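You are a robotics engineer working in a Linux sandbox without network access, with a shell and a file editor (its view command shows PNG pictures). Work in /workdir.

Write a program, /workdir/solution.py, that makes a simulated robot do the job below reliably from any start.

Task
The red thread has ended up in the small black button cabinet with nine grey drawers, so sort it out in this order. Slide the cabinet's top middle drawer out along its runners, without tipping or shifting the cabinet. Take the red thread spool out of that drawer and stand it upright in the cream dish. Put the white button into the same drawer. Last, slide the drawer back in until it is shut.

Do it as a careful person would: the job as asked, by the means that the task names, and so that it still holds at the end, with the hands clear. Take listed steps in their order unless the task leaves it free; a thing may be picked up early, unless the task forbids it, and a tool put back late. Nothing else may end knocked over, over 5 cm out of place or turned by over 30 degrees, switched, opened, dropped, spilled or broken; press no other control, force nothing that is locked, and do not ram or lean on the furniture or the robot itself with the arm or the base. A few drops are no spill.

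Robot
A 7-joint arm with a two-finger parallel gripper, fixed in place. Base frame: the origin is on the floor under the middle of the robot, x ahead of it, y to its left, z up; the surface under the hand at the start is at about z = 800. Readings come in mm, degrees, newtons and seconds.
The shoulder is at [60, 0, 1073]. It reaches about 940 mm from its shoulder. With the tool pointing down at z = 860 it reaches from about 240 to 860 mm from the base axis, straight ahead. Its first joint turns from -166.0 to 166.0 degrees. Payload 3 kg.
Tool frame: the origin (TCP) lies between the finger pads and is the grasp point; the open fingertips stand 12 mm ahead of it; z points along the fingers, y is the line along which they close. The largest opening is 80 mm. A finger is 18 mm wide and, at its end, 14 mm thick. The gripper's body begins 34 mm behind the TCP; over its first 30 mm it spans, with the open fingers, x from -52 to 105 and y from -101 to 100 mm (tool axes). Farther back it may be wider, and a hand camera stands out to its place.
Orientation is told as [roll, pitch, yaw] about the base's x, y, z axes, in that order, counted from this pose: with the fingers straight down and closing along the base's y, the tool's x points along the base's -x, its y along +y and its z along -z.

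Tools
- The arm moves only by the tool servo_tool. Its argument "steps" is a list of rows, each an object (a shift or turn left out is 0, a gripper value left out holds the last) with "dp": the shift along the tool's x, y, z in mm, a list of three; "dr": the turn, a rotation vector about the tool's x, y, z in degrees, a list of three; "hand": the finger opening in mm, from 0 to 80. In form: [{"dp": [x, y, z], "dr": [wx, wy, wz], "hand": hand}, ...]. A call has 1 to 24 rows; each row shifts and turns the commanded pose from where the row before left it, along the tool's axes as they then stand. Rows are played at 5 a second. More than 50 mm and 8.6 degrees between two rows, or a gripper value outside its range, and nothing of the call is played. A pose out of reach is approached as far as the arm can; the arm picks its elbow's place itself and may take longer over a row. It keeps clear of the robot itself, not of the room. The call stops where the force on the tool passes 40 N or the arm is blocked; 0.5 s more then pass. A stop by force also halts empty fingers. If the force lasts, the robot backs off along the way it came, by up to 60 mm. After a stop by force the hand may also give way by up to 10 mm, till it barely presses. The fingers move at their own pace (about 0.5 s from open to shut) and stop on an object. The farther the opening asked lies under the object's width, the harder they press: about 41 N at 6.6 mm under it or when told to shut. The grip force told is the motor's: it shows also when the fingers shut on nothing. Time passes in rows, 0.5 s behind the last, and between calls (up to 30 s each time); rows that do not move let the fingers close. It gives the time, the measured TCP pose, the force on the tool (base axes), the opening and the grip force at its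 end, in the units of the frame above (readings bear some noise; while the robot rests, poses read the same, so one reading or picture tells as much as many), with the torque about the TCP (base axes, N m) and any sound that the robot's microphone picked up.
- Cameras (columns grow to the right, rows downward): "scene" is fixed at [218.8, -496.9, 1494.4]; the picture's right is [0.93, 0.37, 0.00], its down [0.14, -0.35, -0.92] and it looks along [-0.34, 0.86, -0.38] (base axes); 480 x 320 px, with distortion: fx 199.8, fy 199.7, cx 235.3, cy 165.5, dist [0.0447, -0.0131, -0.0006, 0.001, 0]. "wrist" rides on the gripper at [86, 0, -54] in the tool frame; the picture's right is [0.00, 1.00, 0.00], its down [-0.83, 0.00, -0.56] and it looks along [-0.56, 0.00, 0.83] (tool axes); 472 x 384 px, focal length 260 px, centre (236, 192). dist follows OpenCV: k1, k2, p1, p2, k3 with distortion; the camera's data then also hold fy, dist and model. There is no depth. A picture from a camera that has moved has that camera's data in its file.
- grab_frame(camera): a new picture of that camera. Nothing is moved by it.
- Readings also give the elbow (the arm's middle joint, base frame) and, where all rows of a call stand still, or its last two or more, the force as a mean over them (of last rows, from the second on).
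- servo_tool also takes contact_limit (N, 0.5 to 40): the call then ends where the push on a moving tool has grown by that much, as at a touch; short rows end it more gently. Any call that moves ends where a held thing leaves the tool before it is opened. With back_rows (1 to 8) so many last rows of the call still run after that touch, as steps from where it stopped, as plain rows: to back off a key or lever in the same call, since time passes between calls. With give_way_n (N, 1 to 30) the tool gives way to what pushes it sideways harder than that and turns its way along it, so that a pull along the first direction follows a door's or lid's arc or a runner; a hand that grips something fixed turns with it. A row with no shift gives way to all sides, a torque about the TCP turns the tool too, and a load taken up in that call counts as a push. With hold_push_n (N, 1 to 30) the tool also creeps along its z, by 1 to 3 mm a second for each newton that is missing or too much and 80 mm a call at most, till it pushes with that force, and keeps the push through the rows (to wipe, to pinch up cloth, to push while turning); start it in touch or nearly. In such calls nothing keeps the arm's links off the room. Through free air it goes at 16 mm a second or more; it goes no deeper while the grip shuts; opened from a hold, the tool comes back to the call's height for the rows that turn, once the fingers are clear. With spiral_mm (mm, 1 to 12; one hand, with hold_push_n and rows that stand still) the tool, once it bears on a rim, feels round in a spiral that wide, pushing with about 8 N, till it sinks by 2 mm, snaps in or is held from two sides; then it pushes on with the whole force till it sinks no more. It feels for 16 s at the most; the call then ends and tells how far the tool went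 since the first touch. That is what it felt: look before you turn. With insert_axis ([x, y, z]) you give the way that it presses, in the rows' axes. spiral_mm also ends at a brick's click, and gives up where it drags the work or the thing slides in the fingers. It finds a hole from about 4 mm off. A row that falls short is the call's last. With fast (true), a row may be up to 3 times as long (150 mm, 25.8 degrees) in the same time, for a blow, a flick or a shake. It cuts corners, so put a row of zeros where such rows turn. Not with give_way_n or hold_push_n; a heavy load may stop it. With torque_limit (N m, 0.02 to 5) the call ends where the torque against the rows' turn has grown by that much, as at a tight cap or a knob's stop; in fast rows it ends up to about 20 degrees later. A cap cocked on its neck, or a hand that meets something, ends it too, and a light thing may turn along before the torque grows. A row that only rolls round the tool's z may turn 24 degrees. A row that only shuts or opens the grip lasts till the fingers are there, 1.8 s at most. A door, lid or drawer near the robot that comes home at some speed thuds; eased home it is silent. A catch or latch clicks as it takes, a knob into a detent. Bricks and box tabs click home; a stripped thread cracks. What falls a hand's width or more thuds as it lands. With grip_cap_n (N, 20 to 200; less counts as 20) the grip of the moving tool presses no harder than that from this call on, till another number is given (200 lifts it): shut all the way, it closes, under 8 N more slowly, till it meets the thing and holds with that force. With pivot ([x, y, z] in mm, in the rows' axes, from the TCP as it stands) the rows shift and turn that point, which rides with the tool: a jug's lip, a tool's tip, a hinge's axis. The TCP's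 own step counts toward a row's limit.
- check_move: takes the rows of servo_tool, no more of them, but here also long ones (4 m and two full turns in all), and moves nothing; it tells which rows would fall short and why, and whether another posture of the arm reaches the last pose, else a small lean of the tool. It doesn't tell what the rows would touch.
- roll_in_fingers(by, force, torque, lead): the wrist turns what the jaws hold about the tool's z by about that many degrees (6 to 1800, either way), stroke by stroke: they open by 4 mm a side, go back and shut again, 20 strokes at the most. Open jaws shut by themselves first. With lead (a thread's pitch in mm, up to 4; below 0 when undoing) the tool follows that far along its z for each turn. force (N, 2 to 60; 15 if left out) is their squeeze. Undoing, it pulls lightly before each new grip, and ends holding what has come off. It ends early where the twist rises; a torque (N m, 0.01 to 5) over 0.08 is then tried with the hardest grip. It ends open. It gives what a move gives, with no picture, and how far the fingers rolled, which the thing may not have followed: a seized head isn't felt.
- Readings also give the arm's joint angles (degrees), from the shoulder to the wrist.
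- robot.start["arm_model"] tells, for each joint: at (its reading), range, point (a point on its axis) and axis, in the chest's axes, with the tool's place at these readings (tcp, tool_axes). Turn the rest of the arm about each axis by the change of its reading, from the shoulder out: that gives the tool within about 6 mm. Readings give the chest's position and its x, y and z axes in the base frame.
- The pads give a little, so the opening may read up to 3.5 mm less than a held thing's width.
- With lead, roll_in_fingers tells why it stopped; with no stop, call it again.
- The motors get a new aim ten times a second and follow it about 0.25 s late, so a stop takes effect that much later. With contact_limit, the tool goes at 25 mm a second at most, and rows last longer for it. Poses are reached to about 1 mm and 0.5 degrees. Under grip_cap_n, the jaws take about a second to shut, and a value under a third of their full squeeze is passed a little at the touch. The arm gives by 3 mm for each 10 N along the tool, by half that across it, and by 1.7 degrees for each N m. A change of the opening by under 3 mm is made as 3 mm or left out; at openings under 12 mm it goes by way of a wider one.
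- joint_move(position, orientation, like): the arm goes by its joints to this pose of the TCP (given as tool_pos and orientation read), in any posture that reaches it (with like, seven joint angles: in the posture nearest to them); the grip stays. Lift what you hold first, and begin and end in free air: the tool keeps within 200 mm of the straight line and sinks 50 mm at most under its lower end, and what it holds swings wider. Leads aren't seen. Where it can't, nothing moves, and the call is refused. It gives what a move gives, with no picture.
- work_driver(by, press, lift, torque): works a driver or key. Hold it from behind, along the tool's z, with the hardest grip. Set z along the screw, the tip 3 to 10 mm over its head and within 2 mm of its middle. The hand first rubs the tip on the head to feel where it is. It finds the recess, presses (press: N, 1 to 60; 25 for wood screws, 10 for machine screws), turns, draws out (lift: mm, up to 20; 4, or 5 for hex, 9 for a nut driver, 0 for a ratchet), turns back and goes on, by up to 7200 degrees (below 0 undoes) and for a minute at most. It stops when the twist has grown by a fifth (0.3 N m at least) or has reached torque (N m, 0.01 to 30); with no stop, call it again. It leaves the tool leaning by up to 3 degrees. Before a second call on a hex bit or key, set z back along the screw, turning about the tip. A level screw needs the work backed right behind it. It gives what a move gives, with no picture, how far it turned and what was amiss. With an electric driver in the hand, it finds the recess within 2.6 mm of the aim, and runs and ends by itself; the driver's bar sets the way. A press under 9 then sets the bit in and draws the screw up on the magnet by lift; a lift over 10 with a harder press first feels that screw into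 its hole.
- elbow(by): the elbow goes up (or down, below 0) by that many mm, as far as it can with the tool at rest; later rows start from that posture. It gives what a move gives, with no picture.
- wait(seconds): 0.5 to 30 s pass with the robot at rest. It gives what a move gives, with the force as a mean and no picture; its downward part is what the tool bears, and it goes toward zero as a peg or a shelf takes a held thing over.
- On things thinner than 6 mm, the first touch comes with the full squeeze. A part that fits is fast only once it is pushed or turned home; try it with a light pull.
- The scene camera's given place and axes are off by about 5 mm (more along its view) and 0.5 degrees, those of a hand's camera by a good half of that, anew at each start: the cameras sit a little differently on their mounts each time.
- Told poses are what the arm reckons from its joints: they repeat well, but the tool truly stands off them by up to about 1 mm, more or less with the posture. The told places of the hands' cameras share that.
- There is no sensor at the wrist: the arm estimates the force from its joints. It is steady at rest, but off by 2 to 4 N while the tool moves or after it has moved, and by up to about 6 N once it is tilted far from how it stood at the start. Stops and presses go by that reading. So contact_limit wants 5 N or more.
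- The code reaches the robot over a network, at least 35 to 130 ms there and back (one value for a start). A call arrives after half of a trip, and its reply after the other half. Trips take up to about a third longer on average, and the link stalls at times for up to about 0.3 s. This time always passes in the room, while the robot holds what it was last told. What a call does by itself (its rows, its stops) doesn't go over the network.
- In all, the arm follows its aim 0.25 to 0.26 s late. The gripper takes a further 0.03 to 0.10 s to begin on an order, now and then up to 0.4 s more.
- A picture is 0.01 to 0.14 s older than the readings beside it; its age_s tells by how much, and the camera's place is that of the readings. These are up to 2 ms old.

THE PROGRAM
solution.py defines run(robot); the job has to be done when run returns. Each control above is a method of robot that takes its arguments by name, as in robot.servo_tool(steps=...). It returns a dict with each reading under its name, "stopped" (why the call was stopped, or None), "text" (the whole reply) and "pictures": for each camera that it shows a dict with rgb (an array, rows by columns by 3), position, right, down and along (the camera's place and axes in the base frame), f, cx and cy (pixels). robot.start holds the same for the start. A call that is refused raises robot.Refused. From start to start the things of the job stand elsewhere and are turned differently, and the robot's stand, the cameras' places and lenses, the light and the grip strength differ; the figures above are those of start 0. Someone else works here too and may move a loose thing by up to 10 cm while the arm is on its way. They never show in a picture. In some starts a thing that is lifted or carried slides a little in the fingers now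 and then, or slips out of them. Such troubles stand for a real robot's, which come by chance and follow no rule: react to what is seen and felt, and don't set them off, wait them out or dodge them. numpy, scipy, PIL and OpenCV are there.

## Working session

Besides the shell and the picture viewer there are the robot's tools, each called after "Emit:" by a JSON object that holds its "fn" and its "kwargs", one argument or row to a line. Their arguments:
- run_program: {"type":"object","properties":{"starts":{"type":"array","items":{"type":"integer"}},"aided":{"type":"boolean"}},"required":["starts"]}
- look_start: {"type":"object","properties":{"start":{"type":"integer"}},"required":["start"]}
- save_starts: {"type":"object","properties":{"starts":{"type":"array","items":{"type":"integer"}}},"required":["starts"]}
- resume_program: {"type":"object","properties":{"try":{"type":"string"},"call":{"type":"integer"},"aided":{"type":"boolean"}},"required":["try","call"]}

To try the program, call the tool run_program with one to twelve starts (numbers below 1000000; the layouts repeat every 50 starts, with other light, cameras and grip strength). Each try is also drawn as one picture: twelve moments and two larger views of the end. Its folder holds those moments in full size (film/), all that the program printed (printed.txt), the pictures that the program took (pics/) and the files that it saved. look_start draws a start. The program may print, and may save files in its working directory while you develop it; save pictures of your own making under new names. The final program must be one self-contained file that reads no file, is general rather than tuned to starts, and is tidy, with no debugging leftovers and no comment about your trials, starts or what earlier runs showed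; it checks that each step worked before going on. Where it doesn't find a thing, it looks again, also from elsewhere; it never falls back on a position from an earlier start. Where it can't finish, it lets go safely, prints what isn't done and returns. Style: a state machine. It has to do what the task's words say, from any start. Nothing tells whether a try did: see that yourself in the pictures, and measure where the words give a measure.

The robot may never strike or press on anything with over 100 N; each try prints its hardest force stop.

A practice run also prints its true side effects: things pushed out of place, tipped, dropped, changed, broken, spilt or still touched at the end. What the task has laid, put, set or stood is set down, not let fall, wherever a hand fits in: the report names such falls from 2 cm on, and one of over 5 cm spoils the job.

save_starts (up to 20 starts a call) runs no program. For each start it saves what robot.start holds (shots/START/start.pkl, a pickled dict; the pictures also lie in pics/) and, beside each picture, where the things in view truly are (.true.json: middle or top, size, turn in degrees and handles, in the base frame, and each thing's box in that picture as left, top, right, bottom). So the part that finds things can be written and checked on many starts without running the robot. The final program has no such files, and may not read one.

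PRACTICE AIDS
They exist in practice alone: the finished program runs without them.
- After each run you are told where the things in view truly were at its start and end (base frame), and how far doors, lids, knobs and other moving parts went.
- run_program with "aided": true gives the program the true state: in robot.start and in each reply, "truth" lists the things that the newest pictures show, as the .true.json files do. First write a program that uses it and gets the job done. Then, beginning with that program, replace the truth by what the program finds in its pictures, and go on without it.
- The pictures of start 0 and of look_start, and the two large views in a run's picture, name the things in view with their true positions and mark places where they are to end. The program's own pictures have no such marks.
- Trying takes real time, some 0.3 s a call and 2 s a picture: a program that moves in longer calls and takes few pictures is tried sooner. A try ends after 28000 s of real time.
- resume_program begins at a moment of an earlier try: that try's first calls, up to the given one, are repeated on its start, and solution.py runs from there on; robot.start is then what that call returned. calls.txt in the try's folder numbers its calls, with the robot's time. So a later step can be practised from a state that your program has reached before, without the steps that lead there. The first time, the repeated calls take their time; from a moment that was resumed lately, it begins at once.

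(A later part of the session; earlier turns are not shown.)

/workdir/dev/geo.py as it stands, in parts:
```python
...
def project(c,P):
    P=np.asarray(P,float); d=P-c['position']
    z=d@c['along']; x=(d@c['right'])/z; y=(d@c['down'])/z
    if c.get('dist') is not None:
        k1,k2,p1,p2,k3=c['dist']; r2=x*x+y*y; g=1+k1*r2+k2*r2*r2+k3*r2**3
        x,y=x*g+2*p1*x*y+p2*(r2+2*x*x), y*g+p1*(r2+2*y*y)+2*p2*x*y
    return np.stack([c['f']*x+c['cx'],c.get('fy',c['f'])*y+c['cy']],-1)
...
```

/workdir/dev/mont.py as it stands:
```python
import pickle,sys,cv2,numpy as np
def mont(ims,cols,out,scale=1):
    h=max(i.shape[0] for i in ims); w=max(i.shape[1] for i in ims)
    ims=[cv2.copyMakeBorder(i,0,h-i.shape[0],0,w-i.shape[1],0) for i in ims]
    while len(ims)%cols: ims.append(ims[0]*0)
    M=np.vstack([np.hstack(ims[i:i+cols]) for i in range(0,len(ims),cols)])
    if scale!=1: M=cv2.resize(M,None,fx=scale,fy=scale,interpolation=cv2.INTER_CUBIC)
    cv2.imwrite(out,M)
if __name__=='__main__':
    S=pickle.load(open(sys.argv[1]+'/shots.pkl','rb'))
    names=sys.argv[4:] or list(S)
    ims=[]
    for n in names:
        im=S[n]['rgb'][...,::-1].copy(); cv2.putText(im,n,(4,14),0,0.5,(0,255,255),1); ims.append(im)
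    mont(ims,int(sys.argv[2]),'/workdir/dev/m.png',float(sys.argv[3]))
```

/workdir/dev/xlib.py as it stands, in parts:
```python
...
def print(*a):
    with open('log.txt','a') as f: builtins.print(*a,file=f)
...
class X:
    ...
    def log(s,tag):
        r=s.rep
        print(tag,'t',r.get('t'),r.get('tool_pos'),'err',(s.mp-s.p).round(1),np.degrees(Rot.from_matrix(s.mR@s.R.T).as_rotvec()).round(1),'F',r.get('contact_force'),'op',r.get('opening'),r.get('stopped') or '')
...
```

View /workdir/dev/m.png

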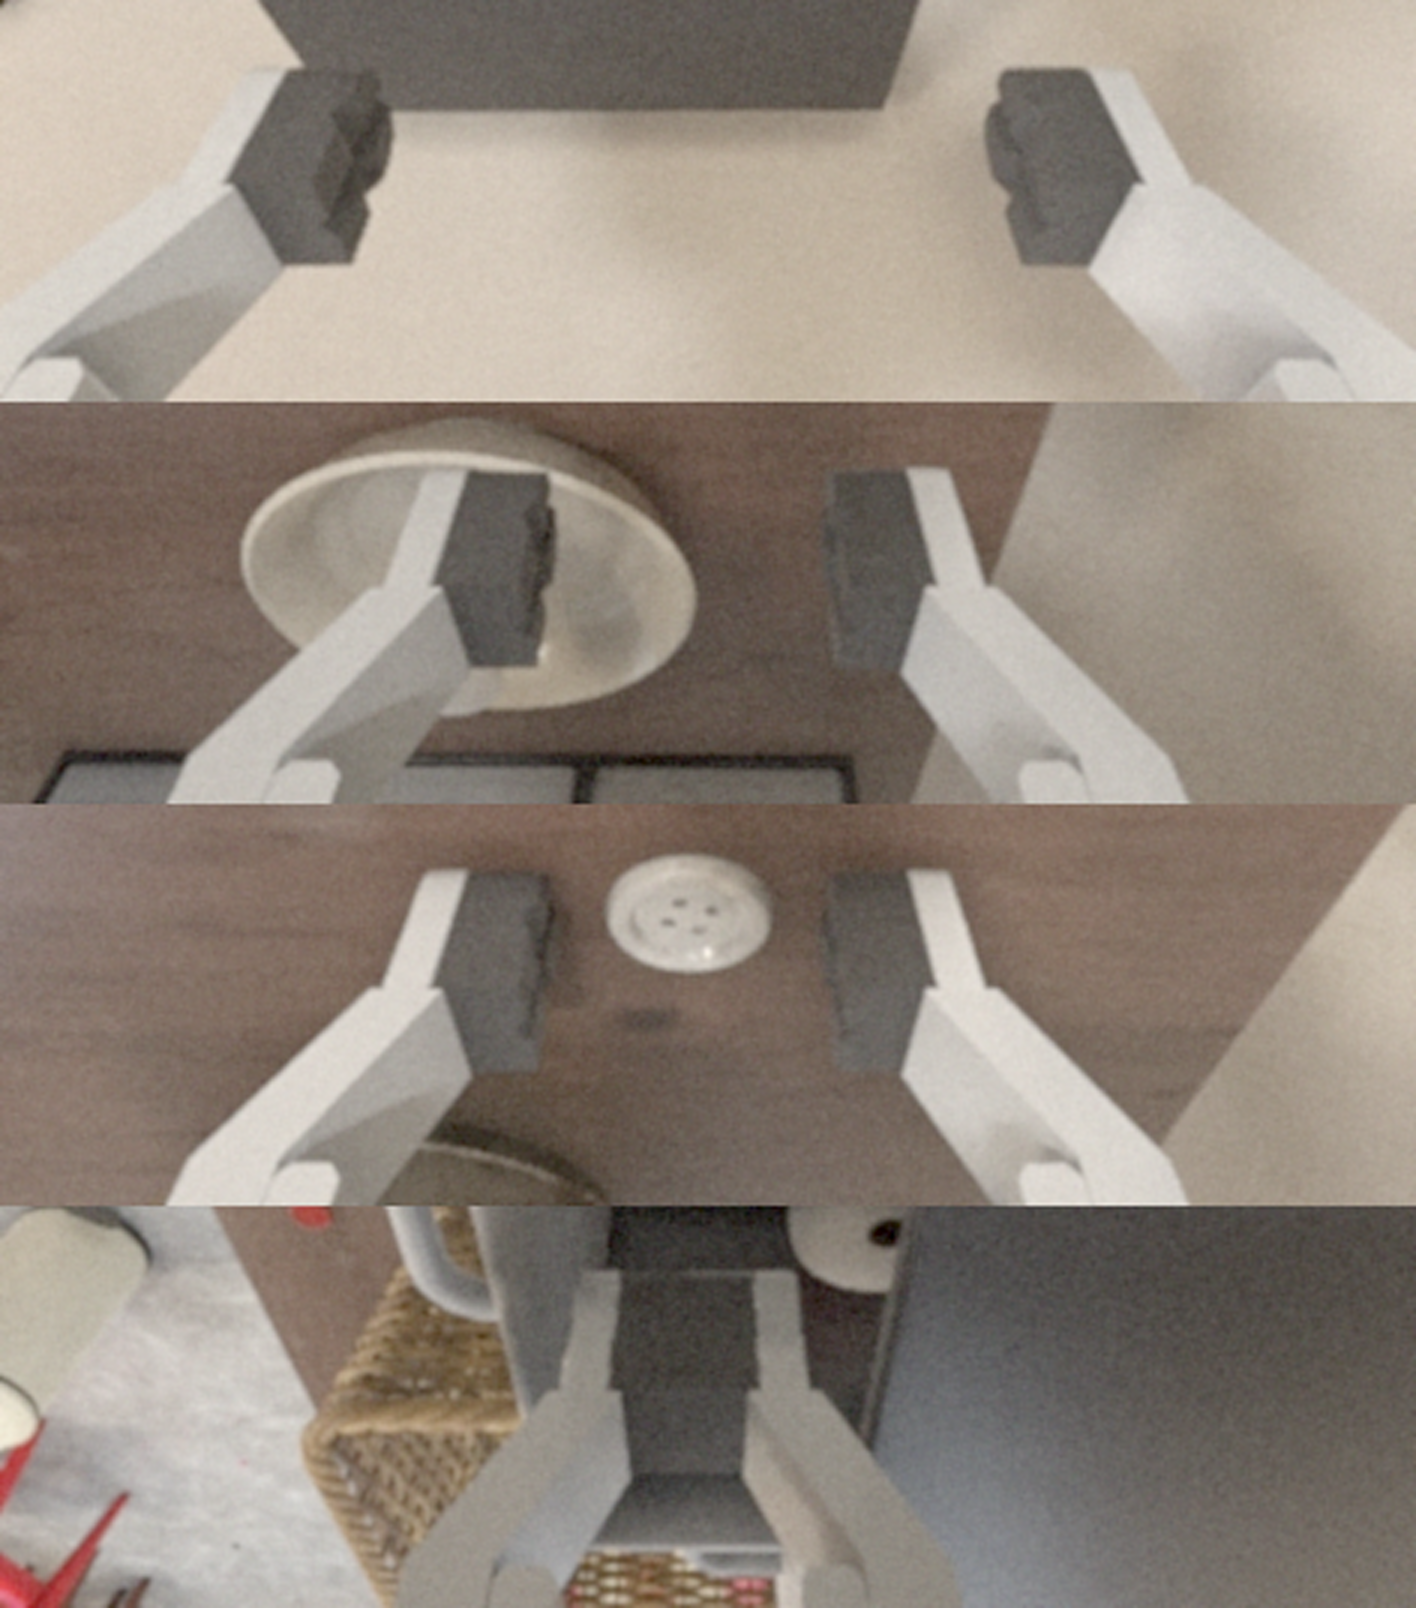

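```bash
cd /workdir; cut -c1-150 runs/010_start25/log.txt | grep -v TRUTH | grep -v "^\[" | head -60; head -c 600 runs/010_start25/calls.txt; ls runs/010_start25/pics | head -5
```

```text
mv t 3.2 [280.2, 440.4, 1199.5] err [ 0.2  0.4 -0.5] [-0.1  0.2  0.2] F [0.0, 0.6, 1.3] op 79.9 
mv t 4.8 [330.7, 546.5, 1051.9] err [ 0.7 -0.1 -0.2] [-0.3  0.1 -0.1] F [0.5, -1.5, 1.2] op 68.0 
mv t 6.4 [330.3, 580.1, 1002.5] err [ 0.3 -0.9 -0.5] [-0.3  0.  -0.3] F [0.3, 0.8, 0.4] op 68.0 
hand t 7.8 [330.2, 579.9, 1002.4] err [ 0.2 -1.1 -0.6] [-0.4  0.  -0.3] F [2.2, -1.2, 0.8] op 54.7 
press t 8.6 [330.3, 580.4, 1002.3] err [ 0.3 -0.6  3.9] [ 0.   0.  -0.2] F [-0.5, -1.4, 8.3] op 54.7 
pull t 10.2 [330.2, 538.8, 1002.3] err [0.2 1.8 3.9] [ 0.2 -0.1 -0.3] F [0.8, 4.7, 8.1] op 54.7 
hand t 11.6 [330.1, 538.8, 1002.3] err [0.1 1.8 3.9] [ 0.2 -0.1 -0.2] F [-0.6, 1.2, 2.0] op 67.7 
mv t 12.8 [329.9, 496.6, 1054.7] err [-0.1 -0.2 -1. ] [ 0.   0.  -0.1] F [-0.5, -0.3, -0.9] op 67.7 
mv t 14.8 [330.1, 525.1, 1100.1] err [0.1 0.1 0.1] [-0.1  0.  -0.1] F [0.7, 0.0, 1.3] op 67.7 
mv t 16.9 [330.3, 575.6, 1069.5] err [ 0.3  0.6 -0.5] [0.  0.2 0. ] F [0.7, -1.1, 0.0] op 0.0 
insert t 19.0 [329.5, 575.1, 1033.6] err [-0.5  0.1 -0.4] [0.  0.2 0. ] F [-0.3, 0.6, -0.5] op 0.0 
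brace t 19.8 [329.9, 580.1, 1032.7] err [-0.1  0.1 -1.3] [0.  0.2 0. ] F [-1.2, -1.2, 0.5] op 0.0 
spread t 24.6 [329.8, 542.6, 1034.2] err [-0.2  1.6  0.2] [0.2 0.  0.2] F [-0.3, 3.5, 1.4] op 77.5 
hand t 25.7 [330.6, 541.9, 1033.2] err [ 0.6  0.9 -0.8] [0.2 0.  0.2] F [-1.0, -0.5, 0.3] op 70.4 
mv t 26.6 [330.4, 541.9, 1083.2] err [ 0.4  0.9 -0.8] [0.2 0.  0.2] F [-0.8, -0.3, -0.3] op 70.4 
mv t 29.6 [330.1, 545.8, 1110.5] err [0.1 0.8 0.5] [0.1 0.  0.1] F [0.4, -0.3, -2.1] op 44.5 
mv t 30.9 [330.5, 554.8, 1030.0] err [0.5 0.8 0. ] [ 0.1 -0.  -0.2] F [-0.8, 0.5, -0.2] op 44.5 
touch 0 t 32.7 [330.1, 554.6, 1018.7] err [0. 0. 0.] [0. 0. 0.] F [-0.2, -0.6, 3.6] op 44.2 stopped in row 6: the force on the tool changed by as much
mv t 33.5 [330.0, 554.6, 1030.6] err [0.  0.6 0.6] [ 0.1 -0.  -0.1] F [-1.4, -0.4, 0.2] op 44.5 
mv t 34.5 [329.8, 553.7, 1029.9] err [-0.2 -0.3 -0.1] [-0.2 -0.2  0.2] F [-1.6, -0.6, 1.8] op 44.5 
touch 15 t 36.3 [330.1, 554.8, 1021.4] err [0. 0. 0.] [0. 0. 0.] F [-0.5, -0.7, 3.1] op 44.2 stopped in row 6: the force on the tool changed by as muc
mv t 37.1 [329.7, 553.1, 1029.5] err [-0.3 -0.9 -0.5] [ 0.1  0.1 -0.2] F [-0.3, -0.8, -0.8] op 44.5 
mv t 38.1 [329.8, 553.9, 1030.1] err [-0.2 -0.1  0.1] [ 0.4  0.1 -0.2] F [1.6, -0.2, 0.6] op 44.5 
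touch 25 t 39.5 [329.9, 553.9, 1023.9] err [0. 0. 0.] [0. 0. 0.] F [-0.7, -0.7, 3.1] op 44.5 stopped in row 4: the force on the tool changed by as muc
mv t 40.4 [330.0, 554.0, 1030.1] err [0.  0.  0.1] [ 0.3  0.1 -0.3] F [-0.6, -0.6, 1.1] op 44.5 
mv t 41.7 [329.9, 553.7, 1030.7] err [-0.1 -0.3  0.7] [-0.   0.2  0.1] F [0.3, -0.5, 1.1] op 44.5 
mv t 42.9 [330.5, 554.5, 1017.3] err [ 0.5  0.5 14.3] [ 0.6 -0.4 -0.1] F [-2.4, -4.6, 28.0] op 42.5 
hand t 44.1 [330.2, 554.2, 1002.9] err [ 0.2  0.2 -0.1] [-0.2  0.2 -0.1] F [-1.0, -0.9, 0.3] op 16.7 
lift t 45.7 [330.0, 553.4, 1085.0] err [ 0.  -0.6  0. ] [-0.2  0.2 -0.1] F [-0.2, -0.1, -0.8] op 16.7 
mv t 47.5 [400.2, 364.1, 1059.4] err [ 0.2 -0.9 -0.6] [0.1 0.2 0. ] F [-1.9, 0.2, 0.8] op 16.7 
mv t 49.5 [399.9, 364.5, 849.8] err [-0.1 -0.5 -0.2] [0.1 0.1 0. ] F [0.6, -0.4, -0.5] op 16.7 
set t 51.9 [400.2, 365.1, 829.7] err [0. 0. 0.] [0. 0. 0.] F [-1.9, 0.1, 0.6] op 16.7 stopped in row 9: the force on the tool changed by as much as wa
hand t 52.9 [400.1, 365.1, 829.7] err [-0.1  0.   0. ] [0. 0. 0.] F [-2.1, 0.0, 0.2] op 43.9 
mv t 53.9 [400.0, 364.3, 889.6] err [ 0.  -0.7 -0.4] [0.1 0.1 0. ] F [0.3, -0.6, -0.6] op 43.9 
mv t 55.7 [400.3, 333.9, 878.4] err [0.3 0.  0.1] [-0.  -0.1 -0.1] F [-0.2, -0.9, 0.8] op 43.9 
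mv t 58.3 [400.0, 365.9, 840.1] err [ 0.  -0.1  0.1] [-0.2  0.1 -0. ] F [1.4, 0.4, 1.4] op 43.9 
hand t 59.9 [399.9, 365.8, 840.1] err [-0.1 -0.2  0.1] [-0.1  0.1 -0. ] F [1.4, 0.4, 1.1] op 26.5 
mv t 60.9 [399.7, 365.3, 885.3] err [-0.3 -0.7  0.3] [-0.2  0.1 -0. ] F [-0.1, 1.2, -0.2] op 26.5 
mv t 62.1 [293.3, 408.9, 884.7] err [-0.7 -0.1 -0.3] [-0.2  0.2 -0.1] F [0.7, 0.1, 0.7] op 26.5 
mv t 63.1 [294.2, 443.9, 862.1] err [ 0.2 -0.1  0.1] [-0.1  0.1 -0. ] F [0.1, -1.1, 2.4] op 26.5 
set t 65.2 [294.1, 443.8, 847.0] err [0. 0. 0.] [0. 0. 0.] F [0.8, -0.7, 2.0] op 26.5 stopped in row 7: the force on the tool changed by as much as wa
hand t 66.2 [294.0, 443.8, 847.0] err [-0.1  0.   0. ] [-0.1  0.  -0. ] F [0.4, -0.7, 1.9] op 43.5 
mv t 67.2 [293.4, 404.9, 892.5] err [-0.7 -0.3 -0.5] [-0.   0.2  0.3] F [-0.9, 0.2, -0.6] op 43.5 
mv t 69.2 [330.2, 365.0, 950.0] err [0.2 0.  0. ] [-0.2 -0.1  0.1] F [-1.1, -0.6, -1.4] op 43.5 
mv t 70.4 [238.0, 355.3, 879.8] err [ 0.  -0.7 -0.2] [-0.1 -0.3  0. ] F [-0.6, 0.0, 0.5] op 35.7 
mv t 71.4 [238.3, 355.2, 821.7] err [ 0.3 -0.8 -0.3] [-0.3 -0.2  0.1] F [-0.1, 0.1, 0.6] op 35.7 
table t 73.4 [238.2, 355.4, 812.5] err [0. 0. 0.] [0. 0. 0.] F [-1.0, 0.2, 4.1] op 35.7 stopped in row 7: the force on the tool changed by as much as 
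up t 74.3 [238.4, 355.4, 813.5] err [0.2 0.  0. ] [-0.1 -0.1  0.1] F [-0.9, -0.1, 1.5] op 35.7 
hand t 75.2 [238.4, 355.4, 813.4] err [ 0.2  0.  -0.1] [-0.1 -0.1  0.1] F [-0.9, 0.1, 1.3] op 20.1 
mv t 77.3 [238.2, 356.2, 1069.3] err [ 0.2  0.2 -0.7] [-0.2 -0.1  0.1] F [-0.1, 1.0, -1.3] op 20.1 
mv t 78.9 [329.6, 525.5, 1069.9] err [-0.4  0.5 -0.1] [-0.2 -0.1  0.1] F [-1.3, -0.6, -0.4] op 20.1 
mv t 79.9 [330.2, 525.7, 1010.1] err [0.2 0.7 0.1] [-0.1 -0.2  0.1] F [-1.8, 0.3, 1.0] op 20.1 
touch t 81.6 [329.9, 525.2, 998.4] err [0. 0. 0.] [0. 0. 0.] F [0.1, -1.3, 1.7] op 20.1 stopped in row 6: the force on the tool changed by as much as 
hand t 82.7 [330.0, 525.2, 998.4] err [0.1 0.  0. ] [0. 0. 0.] F [0.7, -0.8, 0.7] op 34.3 
mv t 84.7 [330.1, 544.5, 1110.7] err [ 0.1 -0.5  0.7] [0.3 0.1 0.1] F [0.3, -0.1, 2.8] op 35.0 
mv t 86.3 [330.0, 419.4, 1249.5] err [ 0.  -0.6 -0.5] [0.2 0.  0.3] F [-1.3, -0.5, 0.3] op 79.9 
mv t 88.3 [250.4, 399.1, 1399.0] err [ 0.4 -0.9 -1. ] [-0.1 -0.  -0.1] F [0.6, 0.1, 1.0] op 79.9 
1 3.2 s servo_tool
2 3.2 s grab_frame
3 4.8 s servo_tool
4 6.4 s servo_tool
5 7.8 s servo_tool
6 8.6 s servo_tool
7 10.2 s servo_tool
8 10.2 s grab_frame
9 11.6 s servo_tool
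10 12.8 s servo_tool
11 14.8 s servo_tool
12 16.9 s servo_tool
13 17.0 s grab_frame
14 19.0 s servo_tool
15 19.0 s grab_frame
16 19.8 s servo_tool
17 19.9 s grab_frame
18 24.6 s servo_tool
19 24.7 s grab_frame
20 25.7 s servo_tool
21 26.6 s servo_tool
22 29.6 s servo_tool
23 29.7 s grab_frame
24 29.8 s grab_frame
25 30.9 s servo_tool
26 31.0 s grab_frame
27 32.7 s servo_tool
28 32.8 s grab_frame
29 33.5 s servo_tool
30 34.000_scene.json
000_scene.png
000_wrist.json
000_wrist.png
002_wrist.json
```

```bash
cd /workdir; python3 - <<'E'
import pickle,cv2,numpy as np,sys
sys.path.insert(0,'dev')
from mont import mont
ims=[pickle.load(open(f'shots/{s}/start.pkl','rb'))['pictures']['wrist']['rgb'][...,::-1] for s in range(50)]
mont(ims,10,'dev/m.png',0.38)
E
```

```text
(no output)
```

View /workdir/dev/m.png

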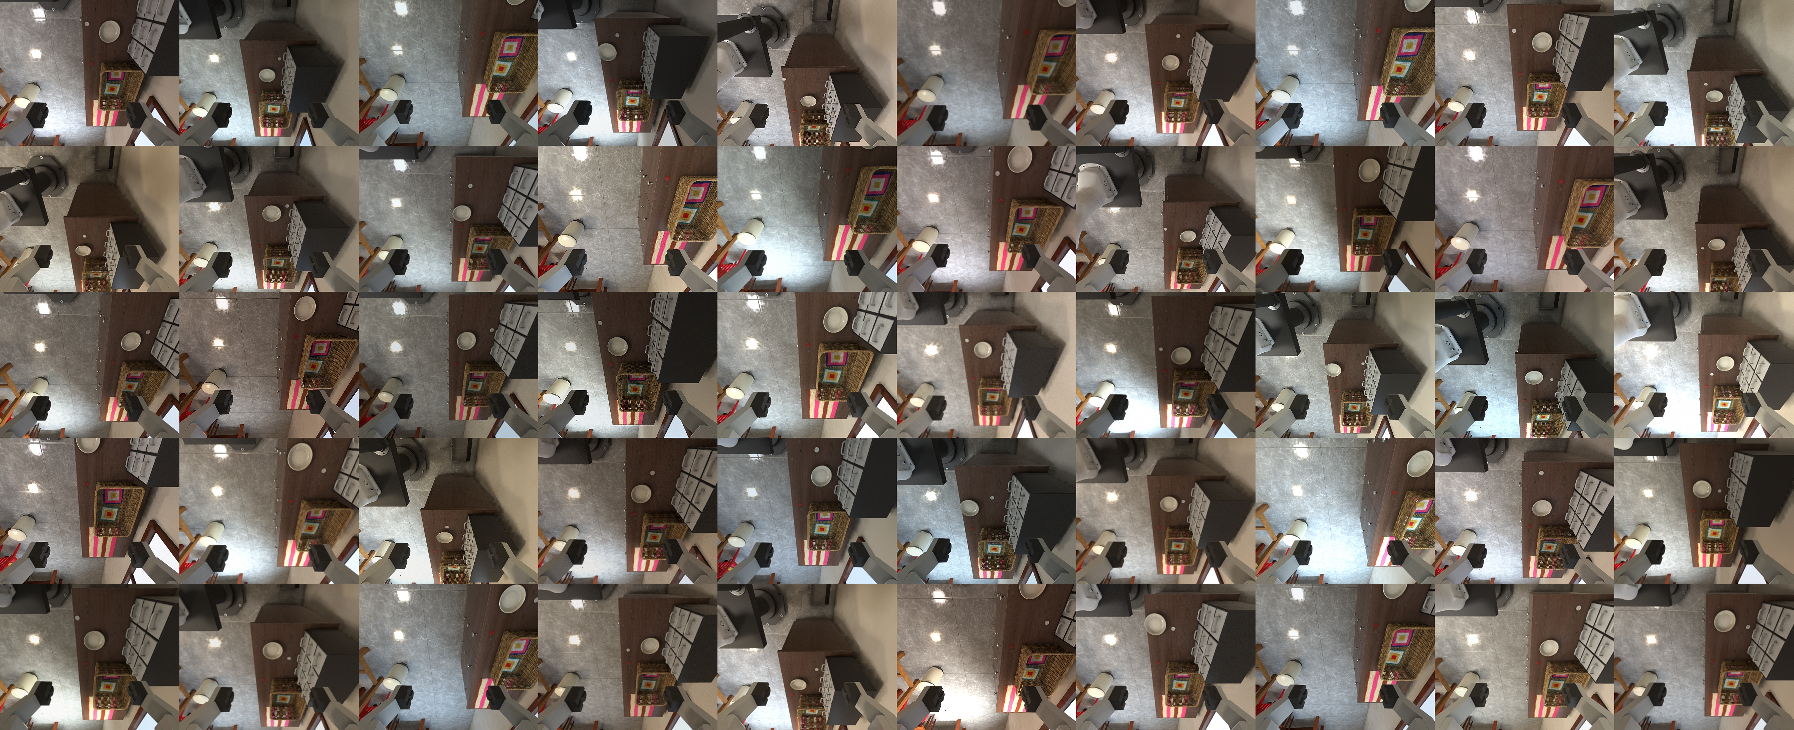

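```bash
mkdir -p /workdir/dev/src; cd /workdir/dev/src; cat > a_base.py <<'E'
import itertools

import cv2
import numpy as np
from scipy.optimize import least_squares
from scipy.spatial.transform import Rotation

EX, EY, EZ = np.eye(3)
FINGERS_DOWN = np.diag([-1.0, 1.0, -1.0])

# Sizes of the things, in mm. Cabinet axes: x to the right, y into it, z up, from the foot of its face.
CABINET_HALF, CABINET_DEPTH, CABINET_HEIGHT = 150.0, 160.0, 240.0
COLUMNS, ROWS = (-98.7, 0.0, 98.7), (41.3, 120.0, 198.7)
FRONT_HALF_WIDTH, FRONT_HALF_HEIGHT = 45.5, 35.5
HANDLE_HALF, HANDLE_OUT, HANDLE_RISE = 28.0, 26.0, 4.3
DRAWER_WALL, DRAWER_FLOOR, DRAWER_RIM, DRAWER_TRAVEL = 2.2, 166.7, 233.5, 115.0
DISH_RADIUS, DISH_RIM, DISH_FLOOR, DISH_FLAT = 54.5, 26.0, 6.5, 31.0
SPOOL_RADIUS, SPOOL_HEIGHT, THREAD_RADIUS, FLANGE = 14.0, 43.0, 12.5, 5.0
BUTTON_RADIUS, BUTTON_HEIGHT = 10.75, 4.0
SURFACE_GUESS = 800.0


def vec(*values):
    return np.array(values, float)


def unit(v):
    return v / np.maximum(np.linalg.norm(v, axis=-1, keepdims=True), 1e-9)


def turn(axis, degrees):
    return Rotation.from_euler(axis, degrees, degrees=True).as_matrix()


def aim(heading, tilt):
    """Tool axes with the camera facing along the heading and the fingers leaning that way by tilt."""
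    return turn("z", heading) @ turn("y", -tilt) @ FINGERS_DOWN


def grid(*axes):
    return np.stack(np.meshgrid(*axes, indexing="ij"), -1).reshape(-1, len(axes))


class Cabinet:
    """The cabinet's place; converts between its axes and the base frame."""

    def __init__(self, x, y, z, yaw):
        self.place = vec(x, y, z, yaw)
        self.foot = vec(x, y, z)
        self.axes = turn("z", yaw)
        self.facing = 90.0 + yaw

    def world(self, points):
        return np.asarray(points, float) @ self.axes.T + self.foot

    def local(self, points):
        return (np.asarray(points, float) - self.foot) @ self.axes


E
cat > b_vision.py <<'E'
# ---------------------------------------------------------------- vision

class View:
    """One picture of the hand camera, whose told place is corrected by the mount's error."""

    def __init__(self, picture, tcp, tool, opening, mount):
        self.rgb = picture["rgb"].astype(np.float32)
        self.grey = cv2.GaussianBlur(self.rgb.mean(2), (0, 0), 0.6)
        self.axes = np.array([picture["right"], picture["down"], picture["along"]], float)
        self.position = np.asarray(picture["position"], float) + tool @ mount
        self.focal = picture["f"]
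        self.centre = vec(picture["cx"], picture["cy"]) - 0.5
        self.tcp, self.tool, self.opening = tcp, tool, opening
        self.free = np.ones(self.grey.shape, np.uint8)
        for side in (-1, 1):
            pad = grid((-10, 10), side * (opening / 2 + vec(-1, 16)), (-6, 13))
            shank = np.vstack([grid((-11, 11), side * (opening / 2 + vec(7, 17)), (-4,)),
                               grid((-12, 12), side * (opening / 2 + vec(10, 31)), (-21, -32))])
            self.hide(tcp + pad @ tool.T)
            self.hide(tcp + shank @ tool.T)

    def hide(self, corners):
        """Leaves out the part of the picture that a convex thing covers."""
        pixels = np.clip(self.project(corners), -5000, 5000)
        cv2.fillConvexPoly(self.free, cv2.convexHull(pixels.round().astype(np.int32)), 0)

    def project(self, points):
        seen = (points - self.position) @ self.axes.T
        return self.focal * seen[..., :2] / np.maximum(seen[..., 2:], 1e-3) + self.centre

    def ray(self, pixels):
        flat = (np.asarray(pixels, float) - self.centre) / self.focal
        return flat @ self.axes[:2] + self.axes[2]

    def at_height(self, pixels, z):
        ray = self.ray(pixels)
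        return self.position + ray * (z - self.position[2]) / np.minimum(ray[..., 2:], -1e-6)

    @staticmethod
    def read(image, pixels):
        """The image's values at an array of pixels, rows by columns by 2."""
        return cv2.remap(image, np.clip(pixels, -9, 9999).astype(np.float32), None, cv2.INTER_LINEAR)

    def shows(self, points):
        pixels = self.project(points)
        return self.read(self.free, pixels.reshape(-1, 1, 2) if pixels.ndim < 3 else pixels).reshape(pixels.shape[:-1]) > 0


def line_edge(start, end, bright, count=6):
    """Edge samples along a line: each has a point, a tangent and the direction of the brighter side."""
    share = (np.arange(count)[:, None] + 1.0) / (count + 1)
    start, end = np.asarray(start, float), np.asarray(end, float)
    return np.stack(np.broadcast_arrays(start + share * (end - start), unit(end - start), bright), 1)


def disc_edge(radius, count=48):
    """Edge samples round a bright level disc."""
    angle = np.arange(count) * 2 * np.pi / count
    out = np.stack([np.cos(angle), np.sin(angle), 0 * angle], 1)
    return np.stack([radius * out, np.cross(EZ, out), -out], 1)


def placed(edges, origin, axes=np.eye(3)):
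    edges = edges @ axes.T
    edges[:, 0] += origin
    return edges


def edge_profiles(view, edges, reach):
    """For each sample: its pixel, its normal, the steps along that and the relative rise of brightness there."""
    pixel = view.project(edges[:, 0])
    tangent = unit(view.project(edges[:, 0] + 0.1 * edges[:, 1]) - pixel)
    normal = tangent[:, ::-1] * (1, -1)
    normal *= np.sign(np.sum(normal * (view.project(edges[:, 0] + 0.1 * edges[:, 2]) - pixel), 1))[:, None]
    steps = np.arange(-reach - 1, reach + 1.1, 0.5)
    across = pixel[:, None] + steps[:, None] * normal[:, None]
    profile = sum(view.read(view.grey, across + k * tangent[:, None]) for k in (-1, 0, 1)) / 3
    rise = (profile[:, 4:] - profile[:, :-4]) / (profile.mean(1, keepdims=True) + 12)
    return pixel, normal, steps[2:-2], rise


def fit_edges(view, model, guess, spread, reaches=(6, 3, 2), weakest=0.1, masked=True):
    """Fits model(values) to the picture's edges. Gives the values, the share that agree and how many do."""
    guess, spread = np.asarray(guess, float), np.asarray(spread, float)
    values = guess
    for reach in reaches:
        edges = model(values)
        pixel, normal, steps, rise = edge_profiles(view, edges, reach)
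        best = np.argmax(rise * (1 - 0.4 * (steps / reach) ** 2), 1)
        weight = np.maximum(rise, 0) ** 2 * (np.abs(steps - steps[best, None]) < 1.3) + 1e-12
        found = pixel + normal * ((weight @ steps) / weight.sum(1))[:, None]
        seen = np.all((pixel > reach + 1) & (pixel < vec(*view.grey.shape[::-1]) - reach - 2), 1)
        if masked:
            seen &= view.shows(edges[:, 0])
        strong = seen & (rise[np.arange(len(best)), best] > weakest)
        if strong.sum() < 6:
            return guess, 0.0, 0

        def misses(trial):
            return np.sum(normal * (view.project(model(trial)[:, 0]) - found), 1)[strong]

        def cost(trial):
            miss = misses(trial) / (reach / 4)
            return np.concatenate([np.sign(miss) * np.sqrt(np.log1p(miss ** 2)), (trial - guess) / spread])

        values = least_squares(cost, values, x_scale=spread, diff_step=None, max_nfev=20).x
    agree = int(np.sum(np.abs(misses(values)) < 1.2))
    return values, agree / seen.sum(), agree


PAD = [9.0, 9.3, 12.0, 9.0, 9.3, -5.0, -9.0, 9.3, -5.0]


def find_mount_error(view):
    """How far the camera sits from its told place, in tool axes, by the line where pad meets finger."""
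    edges = []
    for side in (-1, 1):
        tip, heel, back = (np.reshape(PAD, (3, 3)) + view.opening / 2 * EY) * (1, side, 1)
        edges += [line_edge(tip, heel, side * EY, 10), line_edge(heel, back, side * EY, 10)]
    edges = np.vstack(edges)

    def model(error):
        return placed(edges, view.tcp - view.tool @ error, view.tool)

    def rating(error):
        return np.clip(edge_profiles(view, model(error), 1)[3].max(1), 0, 0.4).mean()

    guess = max(grid(*[np.arange(-7.5, 8, 1.5)] * 3), key=rating)
    error, share, _ = fit_edges(view, model, guess, (3, 3, 3), (4, 3, 2), masked=False)
    return error if share > 0.7 else None


def front_edges(column, row):
    corners = [vec(column + a * FRONT_HALF_WIDTH, 0, row + b * FRONT_HALF_HEIGHT)
               for a, b in ((-1, -1), (1, -1), (1, 1), (-1, 1), (-1, -1))]
    return np.vstack([line_edge(a, b, inward) for a, b, inward in zip(corners, corners[1:], (EZ, -EX, -EZ, EX))])


OTHER_FRONTS = np.vstack([front_edges(c, r) for c in COLUMNS for r in ROWS if (c, r) != (COLUMNS[1], ROWS[2])])


def fit_cabinet(view, cabinet, spread, reaches):
    """The cabinet's place by the outlines of the eight drawers that stay shut, and the share that agree."""
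    place, share, count = fit_edges(view, lambda p: placed(OTHER_FRONTS, p[:3], turn("z", p[3])),
                                    cabinet.place, spread, reaches, weakest=0.2)
    return Cabinet(*place), share if count >= 40 else 0.0


def search_cabinet(view):
    """Looks for the pattern of nine light fronts on upright planes all round the camera."""
    cell = 5.0
    across, heights = np.arange(-CABINET_HALF, CABINET_HALF + 1, cell), np.arange(0, CABINET_HEIGHT + 1, cell)
    inside_x = np.clip((FRONT_HALF_WIDTH - np.abs(across[:, None] - COLUMNS).min(1)) / cell, 0, 1)
    inside_z = np.clip((FRONT_HALF_HEIGHT - np.abs(heights[:, None] - ROWS).min(1)) / cell, 0, 1)
    pattern = cv2.GaussianBlur(np.outer(inside_z, inside_x).astype(np.float32), (0, 0), 0.8)
    tone = np.log(view.grey + 15)
    sideways = np.arange(-650, 651, cell)
    looking = np.degrees(np.arctan2(view.axes[2, 1], view.axes[2, 0]))
    hits = []
    for yaw in looking - 90 + np.arange(-70, 71, 7):
        axes = turn("z", yaw)
        plane = sideways[:, None] * axes[:, 0] + heights[:, None, None] * EZ
        for distance in np.arange(100, 720, 8):
            origin = vec(*view.position[:2], SURFACE_GUESS) + distance * axes[:, 1]
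            flat = view.read(tone, view.project(origin + plane))
            flat = np.where(flat > 2, flat, tone.mean()).astype(np.float32)
            match = cv2.matchTemplate(flat, pattern, cv2.TM_CCOEFF)[0] / (pattern.size * pattern.std())
            match = np.minimum(cv2.matchTemplate(flat, pattern, cv2.TM_CCOEFF_NORMED)[0], 4 * match)
            best = int(np.argmax(match))
            hits.append((match[best], Cabinet(*(origin + (sideways[best] + CABINET_HALF) * axes[:, 0]), yaw)))
    hits.sort(key=lambda hit: -hit[0])
    fits = [fit_cabinet(view, cabinet, (20, 20, 5, 8), (5, 4, 3, 2)) for _, cabinet in hits[:5]]
    cabinet, share = max(fits, key=lambda fit: fit[1])
    return cabinet, share, hits[0][0]


E
cd /workdir; cat > dev/t1.py <<'E'
import pickle,sys,time,json
exec(open('dev/src/a_base.py').read()+open('dev/src/b_vision.py').read())
def rot_of(o): return Rotation.from_euler('xyz',o,degrees=True).as_matrix()@FINGERS_DOWN
def startview(s,m=np.zeros(3)):
    d=pickle.load(open(f'shots/{s}/start.pkl','rb'))
    return View(d['pictures']['wrist'],np.array(d['tool_pos']),rot_of(d['orientation']),d['opening'],m)
def shotview(c,m=np.zeros(3)): return View(c,c['tool_pos'],c['R'],c['opening'],m)
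if __name__=='__main__':
    E=[]
    t=time.time()
    for s in range(50):
        e=find_mount_error(startview(s)); 
        if e is None: print(s,'fail')
        else: E.append(e)
    E=np.array(E); print(time.time()-t,E.mean(0),E.std(0),np.abs(E).max(0))
    S=pickle.load(open('runs/010_start25/shots.pkl','rb'))
    for n in ['a','o','b0','b1','s1','g3','p','b3']:
        print(n,S[n]['opening'],find_mount_error(shotview(S[n])))
    m=find_mount_error(shotview(S['a']))
    t=time.time();c,sh,h=search_cabinet(shotview(S['a'],m));print(c.place,sh,h,time.time()-t)
E
python3 dev/t1.py
```

```text
23 fail
7.315191984176636 [ 0.06425508 -0.06746929 -0.21625092] [2.01235617 2.0643705  3.00205504] [4.61281145 4.64918818 6.82927162]
a 79.9 [1.26357281 3.046935   0.42764507]
o 44.5 [ 1.40505305  3.04760853 -0.67434817]
b0 35.7 [ 1.89141948  3.30685327 -0.59253772]
b1 35.7 [ 1.64645594  3.27941053 -1.00639788]
s1 0.0 None
g3 43.9 [ 1.79836633  3.21933555 -0.03627075]
p 54.7 [ 1.43002933  2.89717908 -0.02943598]
b3 20.1 [ 1.18063819  2.91446254 -1.63329486]
[3.30082864e+02 5.94821843e+02 7.99507371e+02 1.04706522e-01] 0.9479166666666666 0.699704 1.3657000064849854
```

```bash
cd /workdir; cat > dev/t2.py <<'E'
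exec(open('dev/t1.py').read().split("if __name__")[0])
sys.path.insert(0,'dev')
from mont import mont
def draw(v,edges,scale=2,col=(0,255,0),im=None):
    if im is None: im=cv2.resize(v.rgb[...,::-1].astype(np.uint8),None,fx=scale,fy=scale,interpolation=cv2.INTER_CUBIC)
    for p in v.project(edges[:,0] if edges.ndim==3 else edges):
        if np.abs(p).max()<3000: cv2.circle(im,tuple(((p+0.5)*scale*16-8).astype(int)),16,col,-1,cv2.LINE_AA,4)
    return im
if __name__=='__main__':
    S=pickle.load(open('runs/004_start25/shots.pkl','rb')); S10=pickle.load(open('runs/010_start25/shots.pkl','rb'))
    m=find_mount_error(shotview(S10['a']))
    for n,c in list(S.items())+[('a',S10['a'])]:
        if c['rgb'].shape[0]!=384: continue
        v=shotview(c,m)
        cab,sh=fit_cabinet(v,Cabinet(330,595,800,0),(5,5,5,3),(6,3,2))
        e=find_mount_error(shotview(c))
        print(n,cab.place.round(2),round(sh,2),e if e is None else e.round(2))
    ims=[startview(23).rgb[250:,:,::-1].astype(np.uint8)]
    v=shotview(S['c2'],m);cab,sh=fit_cabinet(v,Cabinet(330,595,800,0),(5,5,5,3),(6,3,2))
    mont([cv2.resize(ims[0],None,fx=2,fy=2),draw(v,placed(OTHER_FRONTS,cab.foot,cab.axes))],2,'dev/m.png')
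E
python3 dev/t2.py
```

```text
top [3.3026e+02 5.9435e+02 7.9904e+02 2.0000e-02] 0.77 [1.23 3.49 0.26]
h90cw [330. 595. 800.   0.] 0.0 [ 12.4    2.95 -10.54]
c0 [3.3048e+02 5.9445e+02 7.9952e+02 7.0000e-02] 0.95 [1.04 3.28 0.32]
c1 [3.3029e+02 5.9493e+02 7.9899e+02 1.9000e-01] 1.0 [1.09 2.87 0.03]
c2 [3.3010e+02 5.9518e+02 7.9907e+02 1.9000e-01] 1.0 [1.33 2.61 0.32]
c3 [3.3025e+02 5.9544e+02 7.9903e+02 1.5000e-01] 1.0 [1.35 2.9  0.48]
c4 [3.3033e+02 5.9566e+02 7.9920e+02 1.0000e-01] 1.0 [1.43 2.88 0.62]
a [3.3008e+02 5.9482e+02 7.9951e+02 1.0000e-01] 0.95 [1.26 3.05 0.43]
```

View /workdir/dev/m.png

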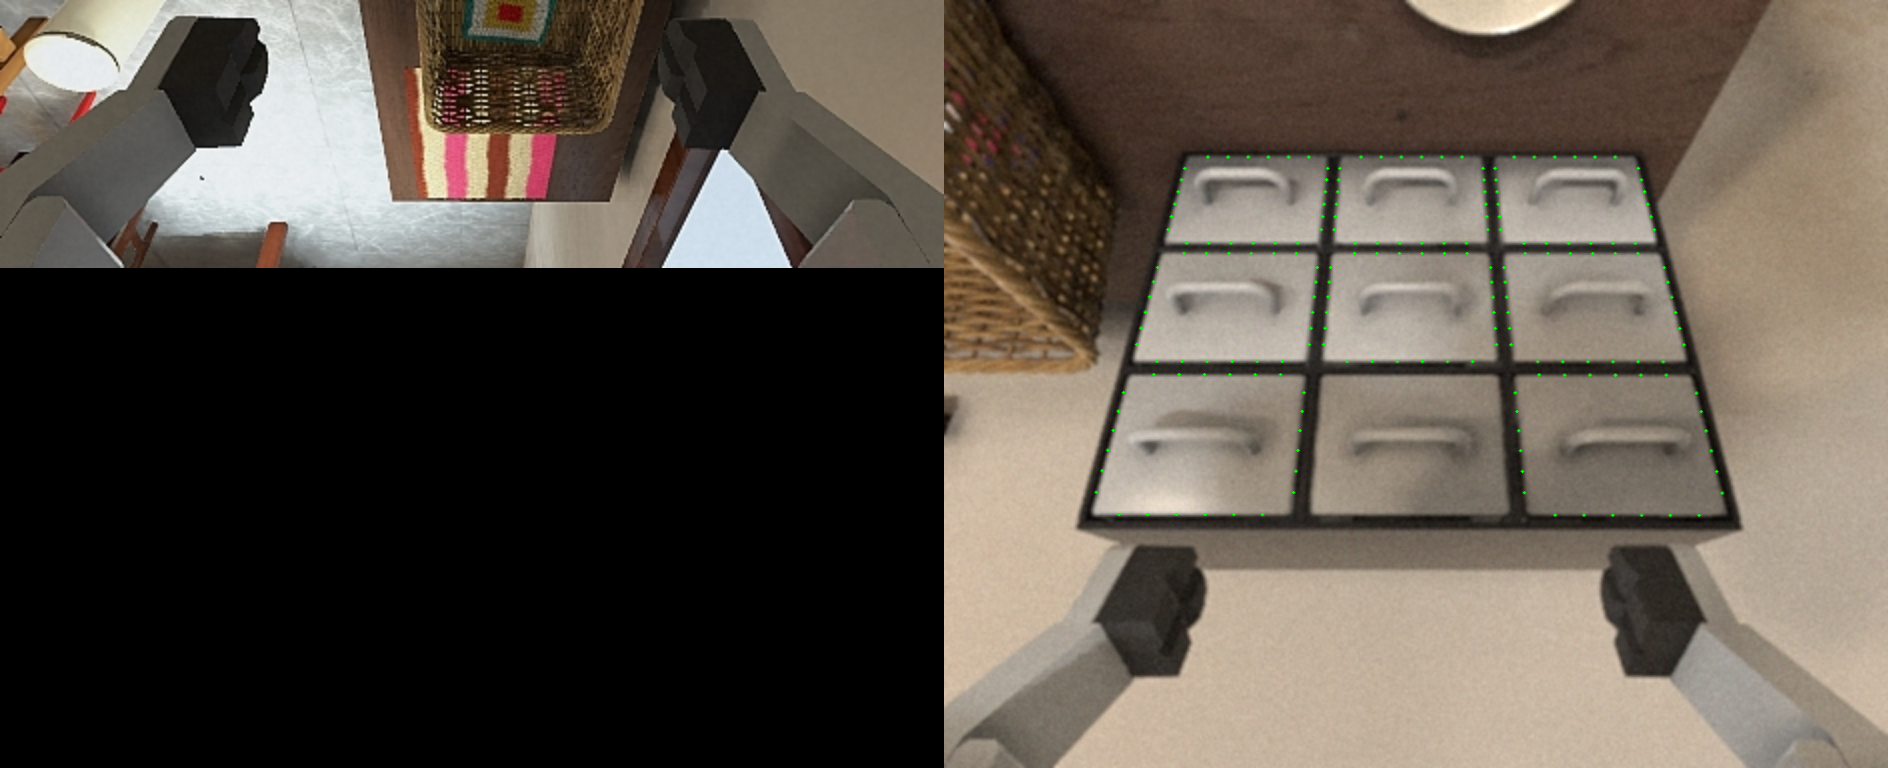

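```bash
cd /workdir/dev/src; python3 - <<'E'
s=open('b_vision.py').read()
s=s.replace("""    guess = max(grid(*[np.arange(-7.5, 8, 1.5)] * 3), key=rating)
    error, share, _ = fit_edges(view, model, guess, (3, 3, 3), (4, 3, 2), masked=False)
    return error if share > 0.7 else None
""","""    shifts = np.arange(-9, 9.1, 1.0)
    guess = max(grid(shifts, shifts, np.arange(-12, 13, 4)) @ view.axes @ view.tool, key=rating)
    error, share, _ = fit_edges(view, model, guess, (4, 4, 4), (4, 3, 2), masked=False)
    return error if share > 0.7 else None
""")
open('b_vision.py','w').write(s)
E
cat > d_arm.py <<'E'
# ---------------------------------------------------------------- the arm

def between(start, end, step, swing):
    """Poses from start (left out) to end, at most step mm and swing degrees apart."""
    (p0, r0), (p1, r1) = start, end
    twist = Rotation.from_matrix(r0.T @ r1).as_rotvec()
    count = int(np.ceil(max(np.linalg.norm(p1 - p0) / step, np.degrees(np.linalg.norm(twist)) / swing, 1e-6)))
    return [(p0 + (p1 - p0) * k / count, r0 @ Rotation.from_rotvec(twist * k / count).as_matrix())
            for k in range(1, count + 1)]


class Arm:
    """Keeps the commanded pose and the newest readings, and turns poses into rows."""

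    def __init__(self, robot):
        self.robot = robot
        self.mount = np.zeros(3)
        self.note(robot.start)
        self.pose = (self.tcp, self.tool)

    def note(self, reply):
        self.tcp = vec(*reply["tool_pos"])
        self.tool = turn("xyz", reply["orientation"]) @ FINGERS_DOWN
        self.force = vec(*reply["contact_force"])
        self.joints = vec(*reply["joint angles"])
        self.opening = reply["opening"]
        self.stopped = reply["stopped"]

    def play(self, poses, openings, **limits):
        """Plays one row for each pose. False if the robot stopped on the way."""
        rows = []
        for (p, r), opening in zip(poses, openings):
            p0, r0 = self.pose
            rows.append({"dp": (r0.T @ (p - p0)).tolist(),
                         "dr": Rotation.from_matrix(r0.T @ r).as_rotvec(degrees=True).tolist()})
            if opening is not None:
                rows[-1]["hand"] = float(opening)
            self.pose = (p, r)
        for first in range(0, len(rows), 24):
            self.note(self.robot.servo_tool(steps=rows[first:first + 24], **limits))
            if self.stopped:
                self.pose = (self.tcp, self.tool)
                return False
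        return True

    def follow(self, waypoints, opening=None, step=45.0, **limits):
        poses = [pose for a, b in zip([self.pose] + waypoints, waypoints) for pose in between(a, b, step, 8.0)]
        return self.play(poses, [opening] * len(poses), **limits)

    def go(self, point, tool=None, **options):
        return self.follow([(point, self.pose[1] if tool is None else tool)], **options)

    def shift(self, by, **options):
        return self.go(self.pose[0] + by, **options)

    def grip(self, opening):
        self.play([self.pose], [opening])
        return self.opening

    def view_of(self, reply):
        return View(reply["pictures"]["wrist"], self.tcp, self.tool, self.opening, self.mount)

    def look(self):
        return self.view_of(self.robot.grab_frame(camera="wrist"))


E
cat > hooks.py <<'E'

# ======== development hooks ========
import pickle as _pk, builtins as _bi, time as _tm
def dbg(*a):
    with open('log.txt','a') as f: _bi.print(*[np.round(x,1).tolist() if isinstance(x,np.ndarray) else (round(x,2) if isinstance(x,float) else x) for x in a],file=f)
class _Spy:
    def __init__(s,robot):
        s.r=robot; s.start=robot.start; s.Refused=robot.Refused; s.last=robot.start; s.rec=[]; s.n=0; s.truth=robot.start.get('truth')
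        s.keep('start',{},robot.start)
    def keep(s,name,kw,rep):
        if 'tool_pos' in rep: s.last=rep
        d={k:s.last.get(k) for k in ('t','tool_pos','orientation','contact_force','torque','opening','joint angles','elbow')}
        d.update(call=s.n,name=name,kw=kw,stopped=rep.get('stopped'),truth=rep.get('truth'),text=rep.get('text'))
        if rep.get('truth'): s.truth=rep['truth']
        pics=rep.get('pictures') or {}
        if 'wrist' in pics: d['picture']=pics['wrist']
        if name=='start': d['arm_model']=rep.get('arm_model')
        with open('rec.pkl','ab') as f: _pk.dump(d,f)
        if name not in('start','grab_frame'):
            snd=[l for l in (rep.get('text') or '').split('\n') if 'sound' in l or 'heard' in l]
            dbg('  #%d'%s.n,name[:5],d['t'],d['tool_pos'],[round(a) for a in d['orientation']],'F',d['contact_force'],'op',d['opening'],'q',[round(a) for a in d['joint angles']],(d['stopped'] or '')[:70],*snd)
        elif name=='grab_frame': dbg('  #%d'%s.n,'picture')
    def __getattr__(s,name):
        def f(**kw):
            rep=getattr(s.r,name)(**kw); s.n+=1; s.keep(name,kw,rep); return rep
        return f
_run=run
def run(robot):
    try: _run(_Spy(robot))
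    except Exception:
        import traceback; dbg(traceback.format_exc()); print('CRASH',traceback.format_exc()[-600:])
E
cat > ../x1.py <<'E'
def run(robot):
    arm=Arm(robot)
    arm.mount=find_mount_error(arm.view_of(robot.start)); dbg('mount',arm.mount)
    cab,sh,h=search_cabinet(arm.view_of(robot.start)); dbg('start',cab.place,sh,float(h))
    spot=vec(*(420*unit(arm.tcp[:2])),1280)
    best=(cab,sh)
    for head in (60,120):
        arm.go(spot,aim(head,0)); cab,sh,h=search_cabinet(arm.look()); dbg('scan',head,cab.place,sh,float(h))
        if sh>best[1]: best=(cab,sh)
    cab=best[0]
    if best[1]>0.6:
        arm.go(cab.world((0,-190,350)),aim(cab.facing,-8)); v=arm.look(); cab,sh=fit_cabinet(v,cab,(10,10,5,3),(6,4,2)); dbg('over',cab.place,sh,find_mount_error(v)+arm.mount)
        arm.go(cab.world((0,-110,270)),aim(cab.facing,20)); v=arm.look(); cab,sh=fit_cabinet(v,cab,(10,10,5,3),(6,4,2)); dbg('near',cab.place,sh,find_mount_error(v)+arm.mount)
        R=aim(cab.facing,35)
        arm.go(cab.world((0,-15,203))-60*R[:,2],R,opening=68); v=arm.look(); cab,sh=fit_cabinet(v,cab,(10,10,5,3),(6,4,2)); dbg('pre',cab.place,sh,find_mount_error(v)+arm.mount)
        arm.go(cab.world((0,-170,130)),R,opening=80); v=arm.look()
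        arm.go(cab.world((40,-110,60)),R,opening=40); v=arm.look()
        arm.follow([(cab.world((0,-200,130)),R),(cab.world((0,-200,150)),aim(cab.facing,0))]); v=arm.look()
        arm.go(cab.world((-60,-170,300)),aim(cab.facing-40,0),opening=80); v=arm.look()
    arm.go(vec(250,400,1300),aim(90,20)); arm.go(vec(250,400,1400),aim(110,60))
E
cat > ../build.sh <<'E'
#!/bin/bash
# usage: build.sh file... (after a_base)
cd /workdir/dev/src; cat "$@" > /workdir/solution.py; python3 -m py_compile /workdir/solution.py
E
chmod +x ../build.sh; ../build.sh a_base.py b_vision.py d_arm.py ../x1.py hooks.py; cd /workdir; python3 dev/t1.py 2>&1 | head -3
```

```text
7 fail
12 fail
14 fail
```

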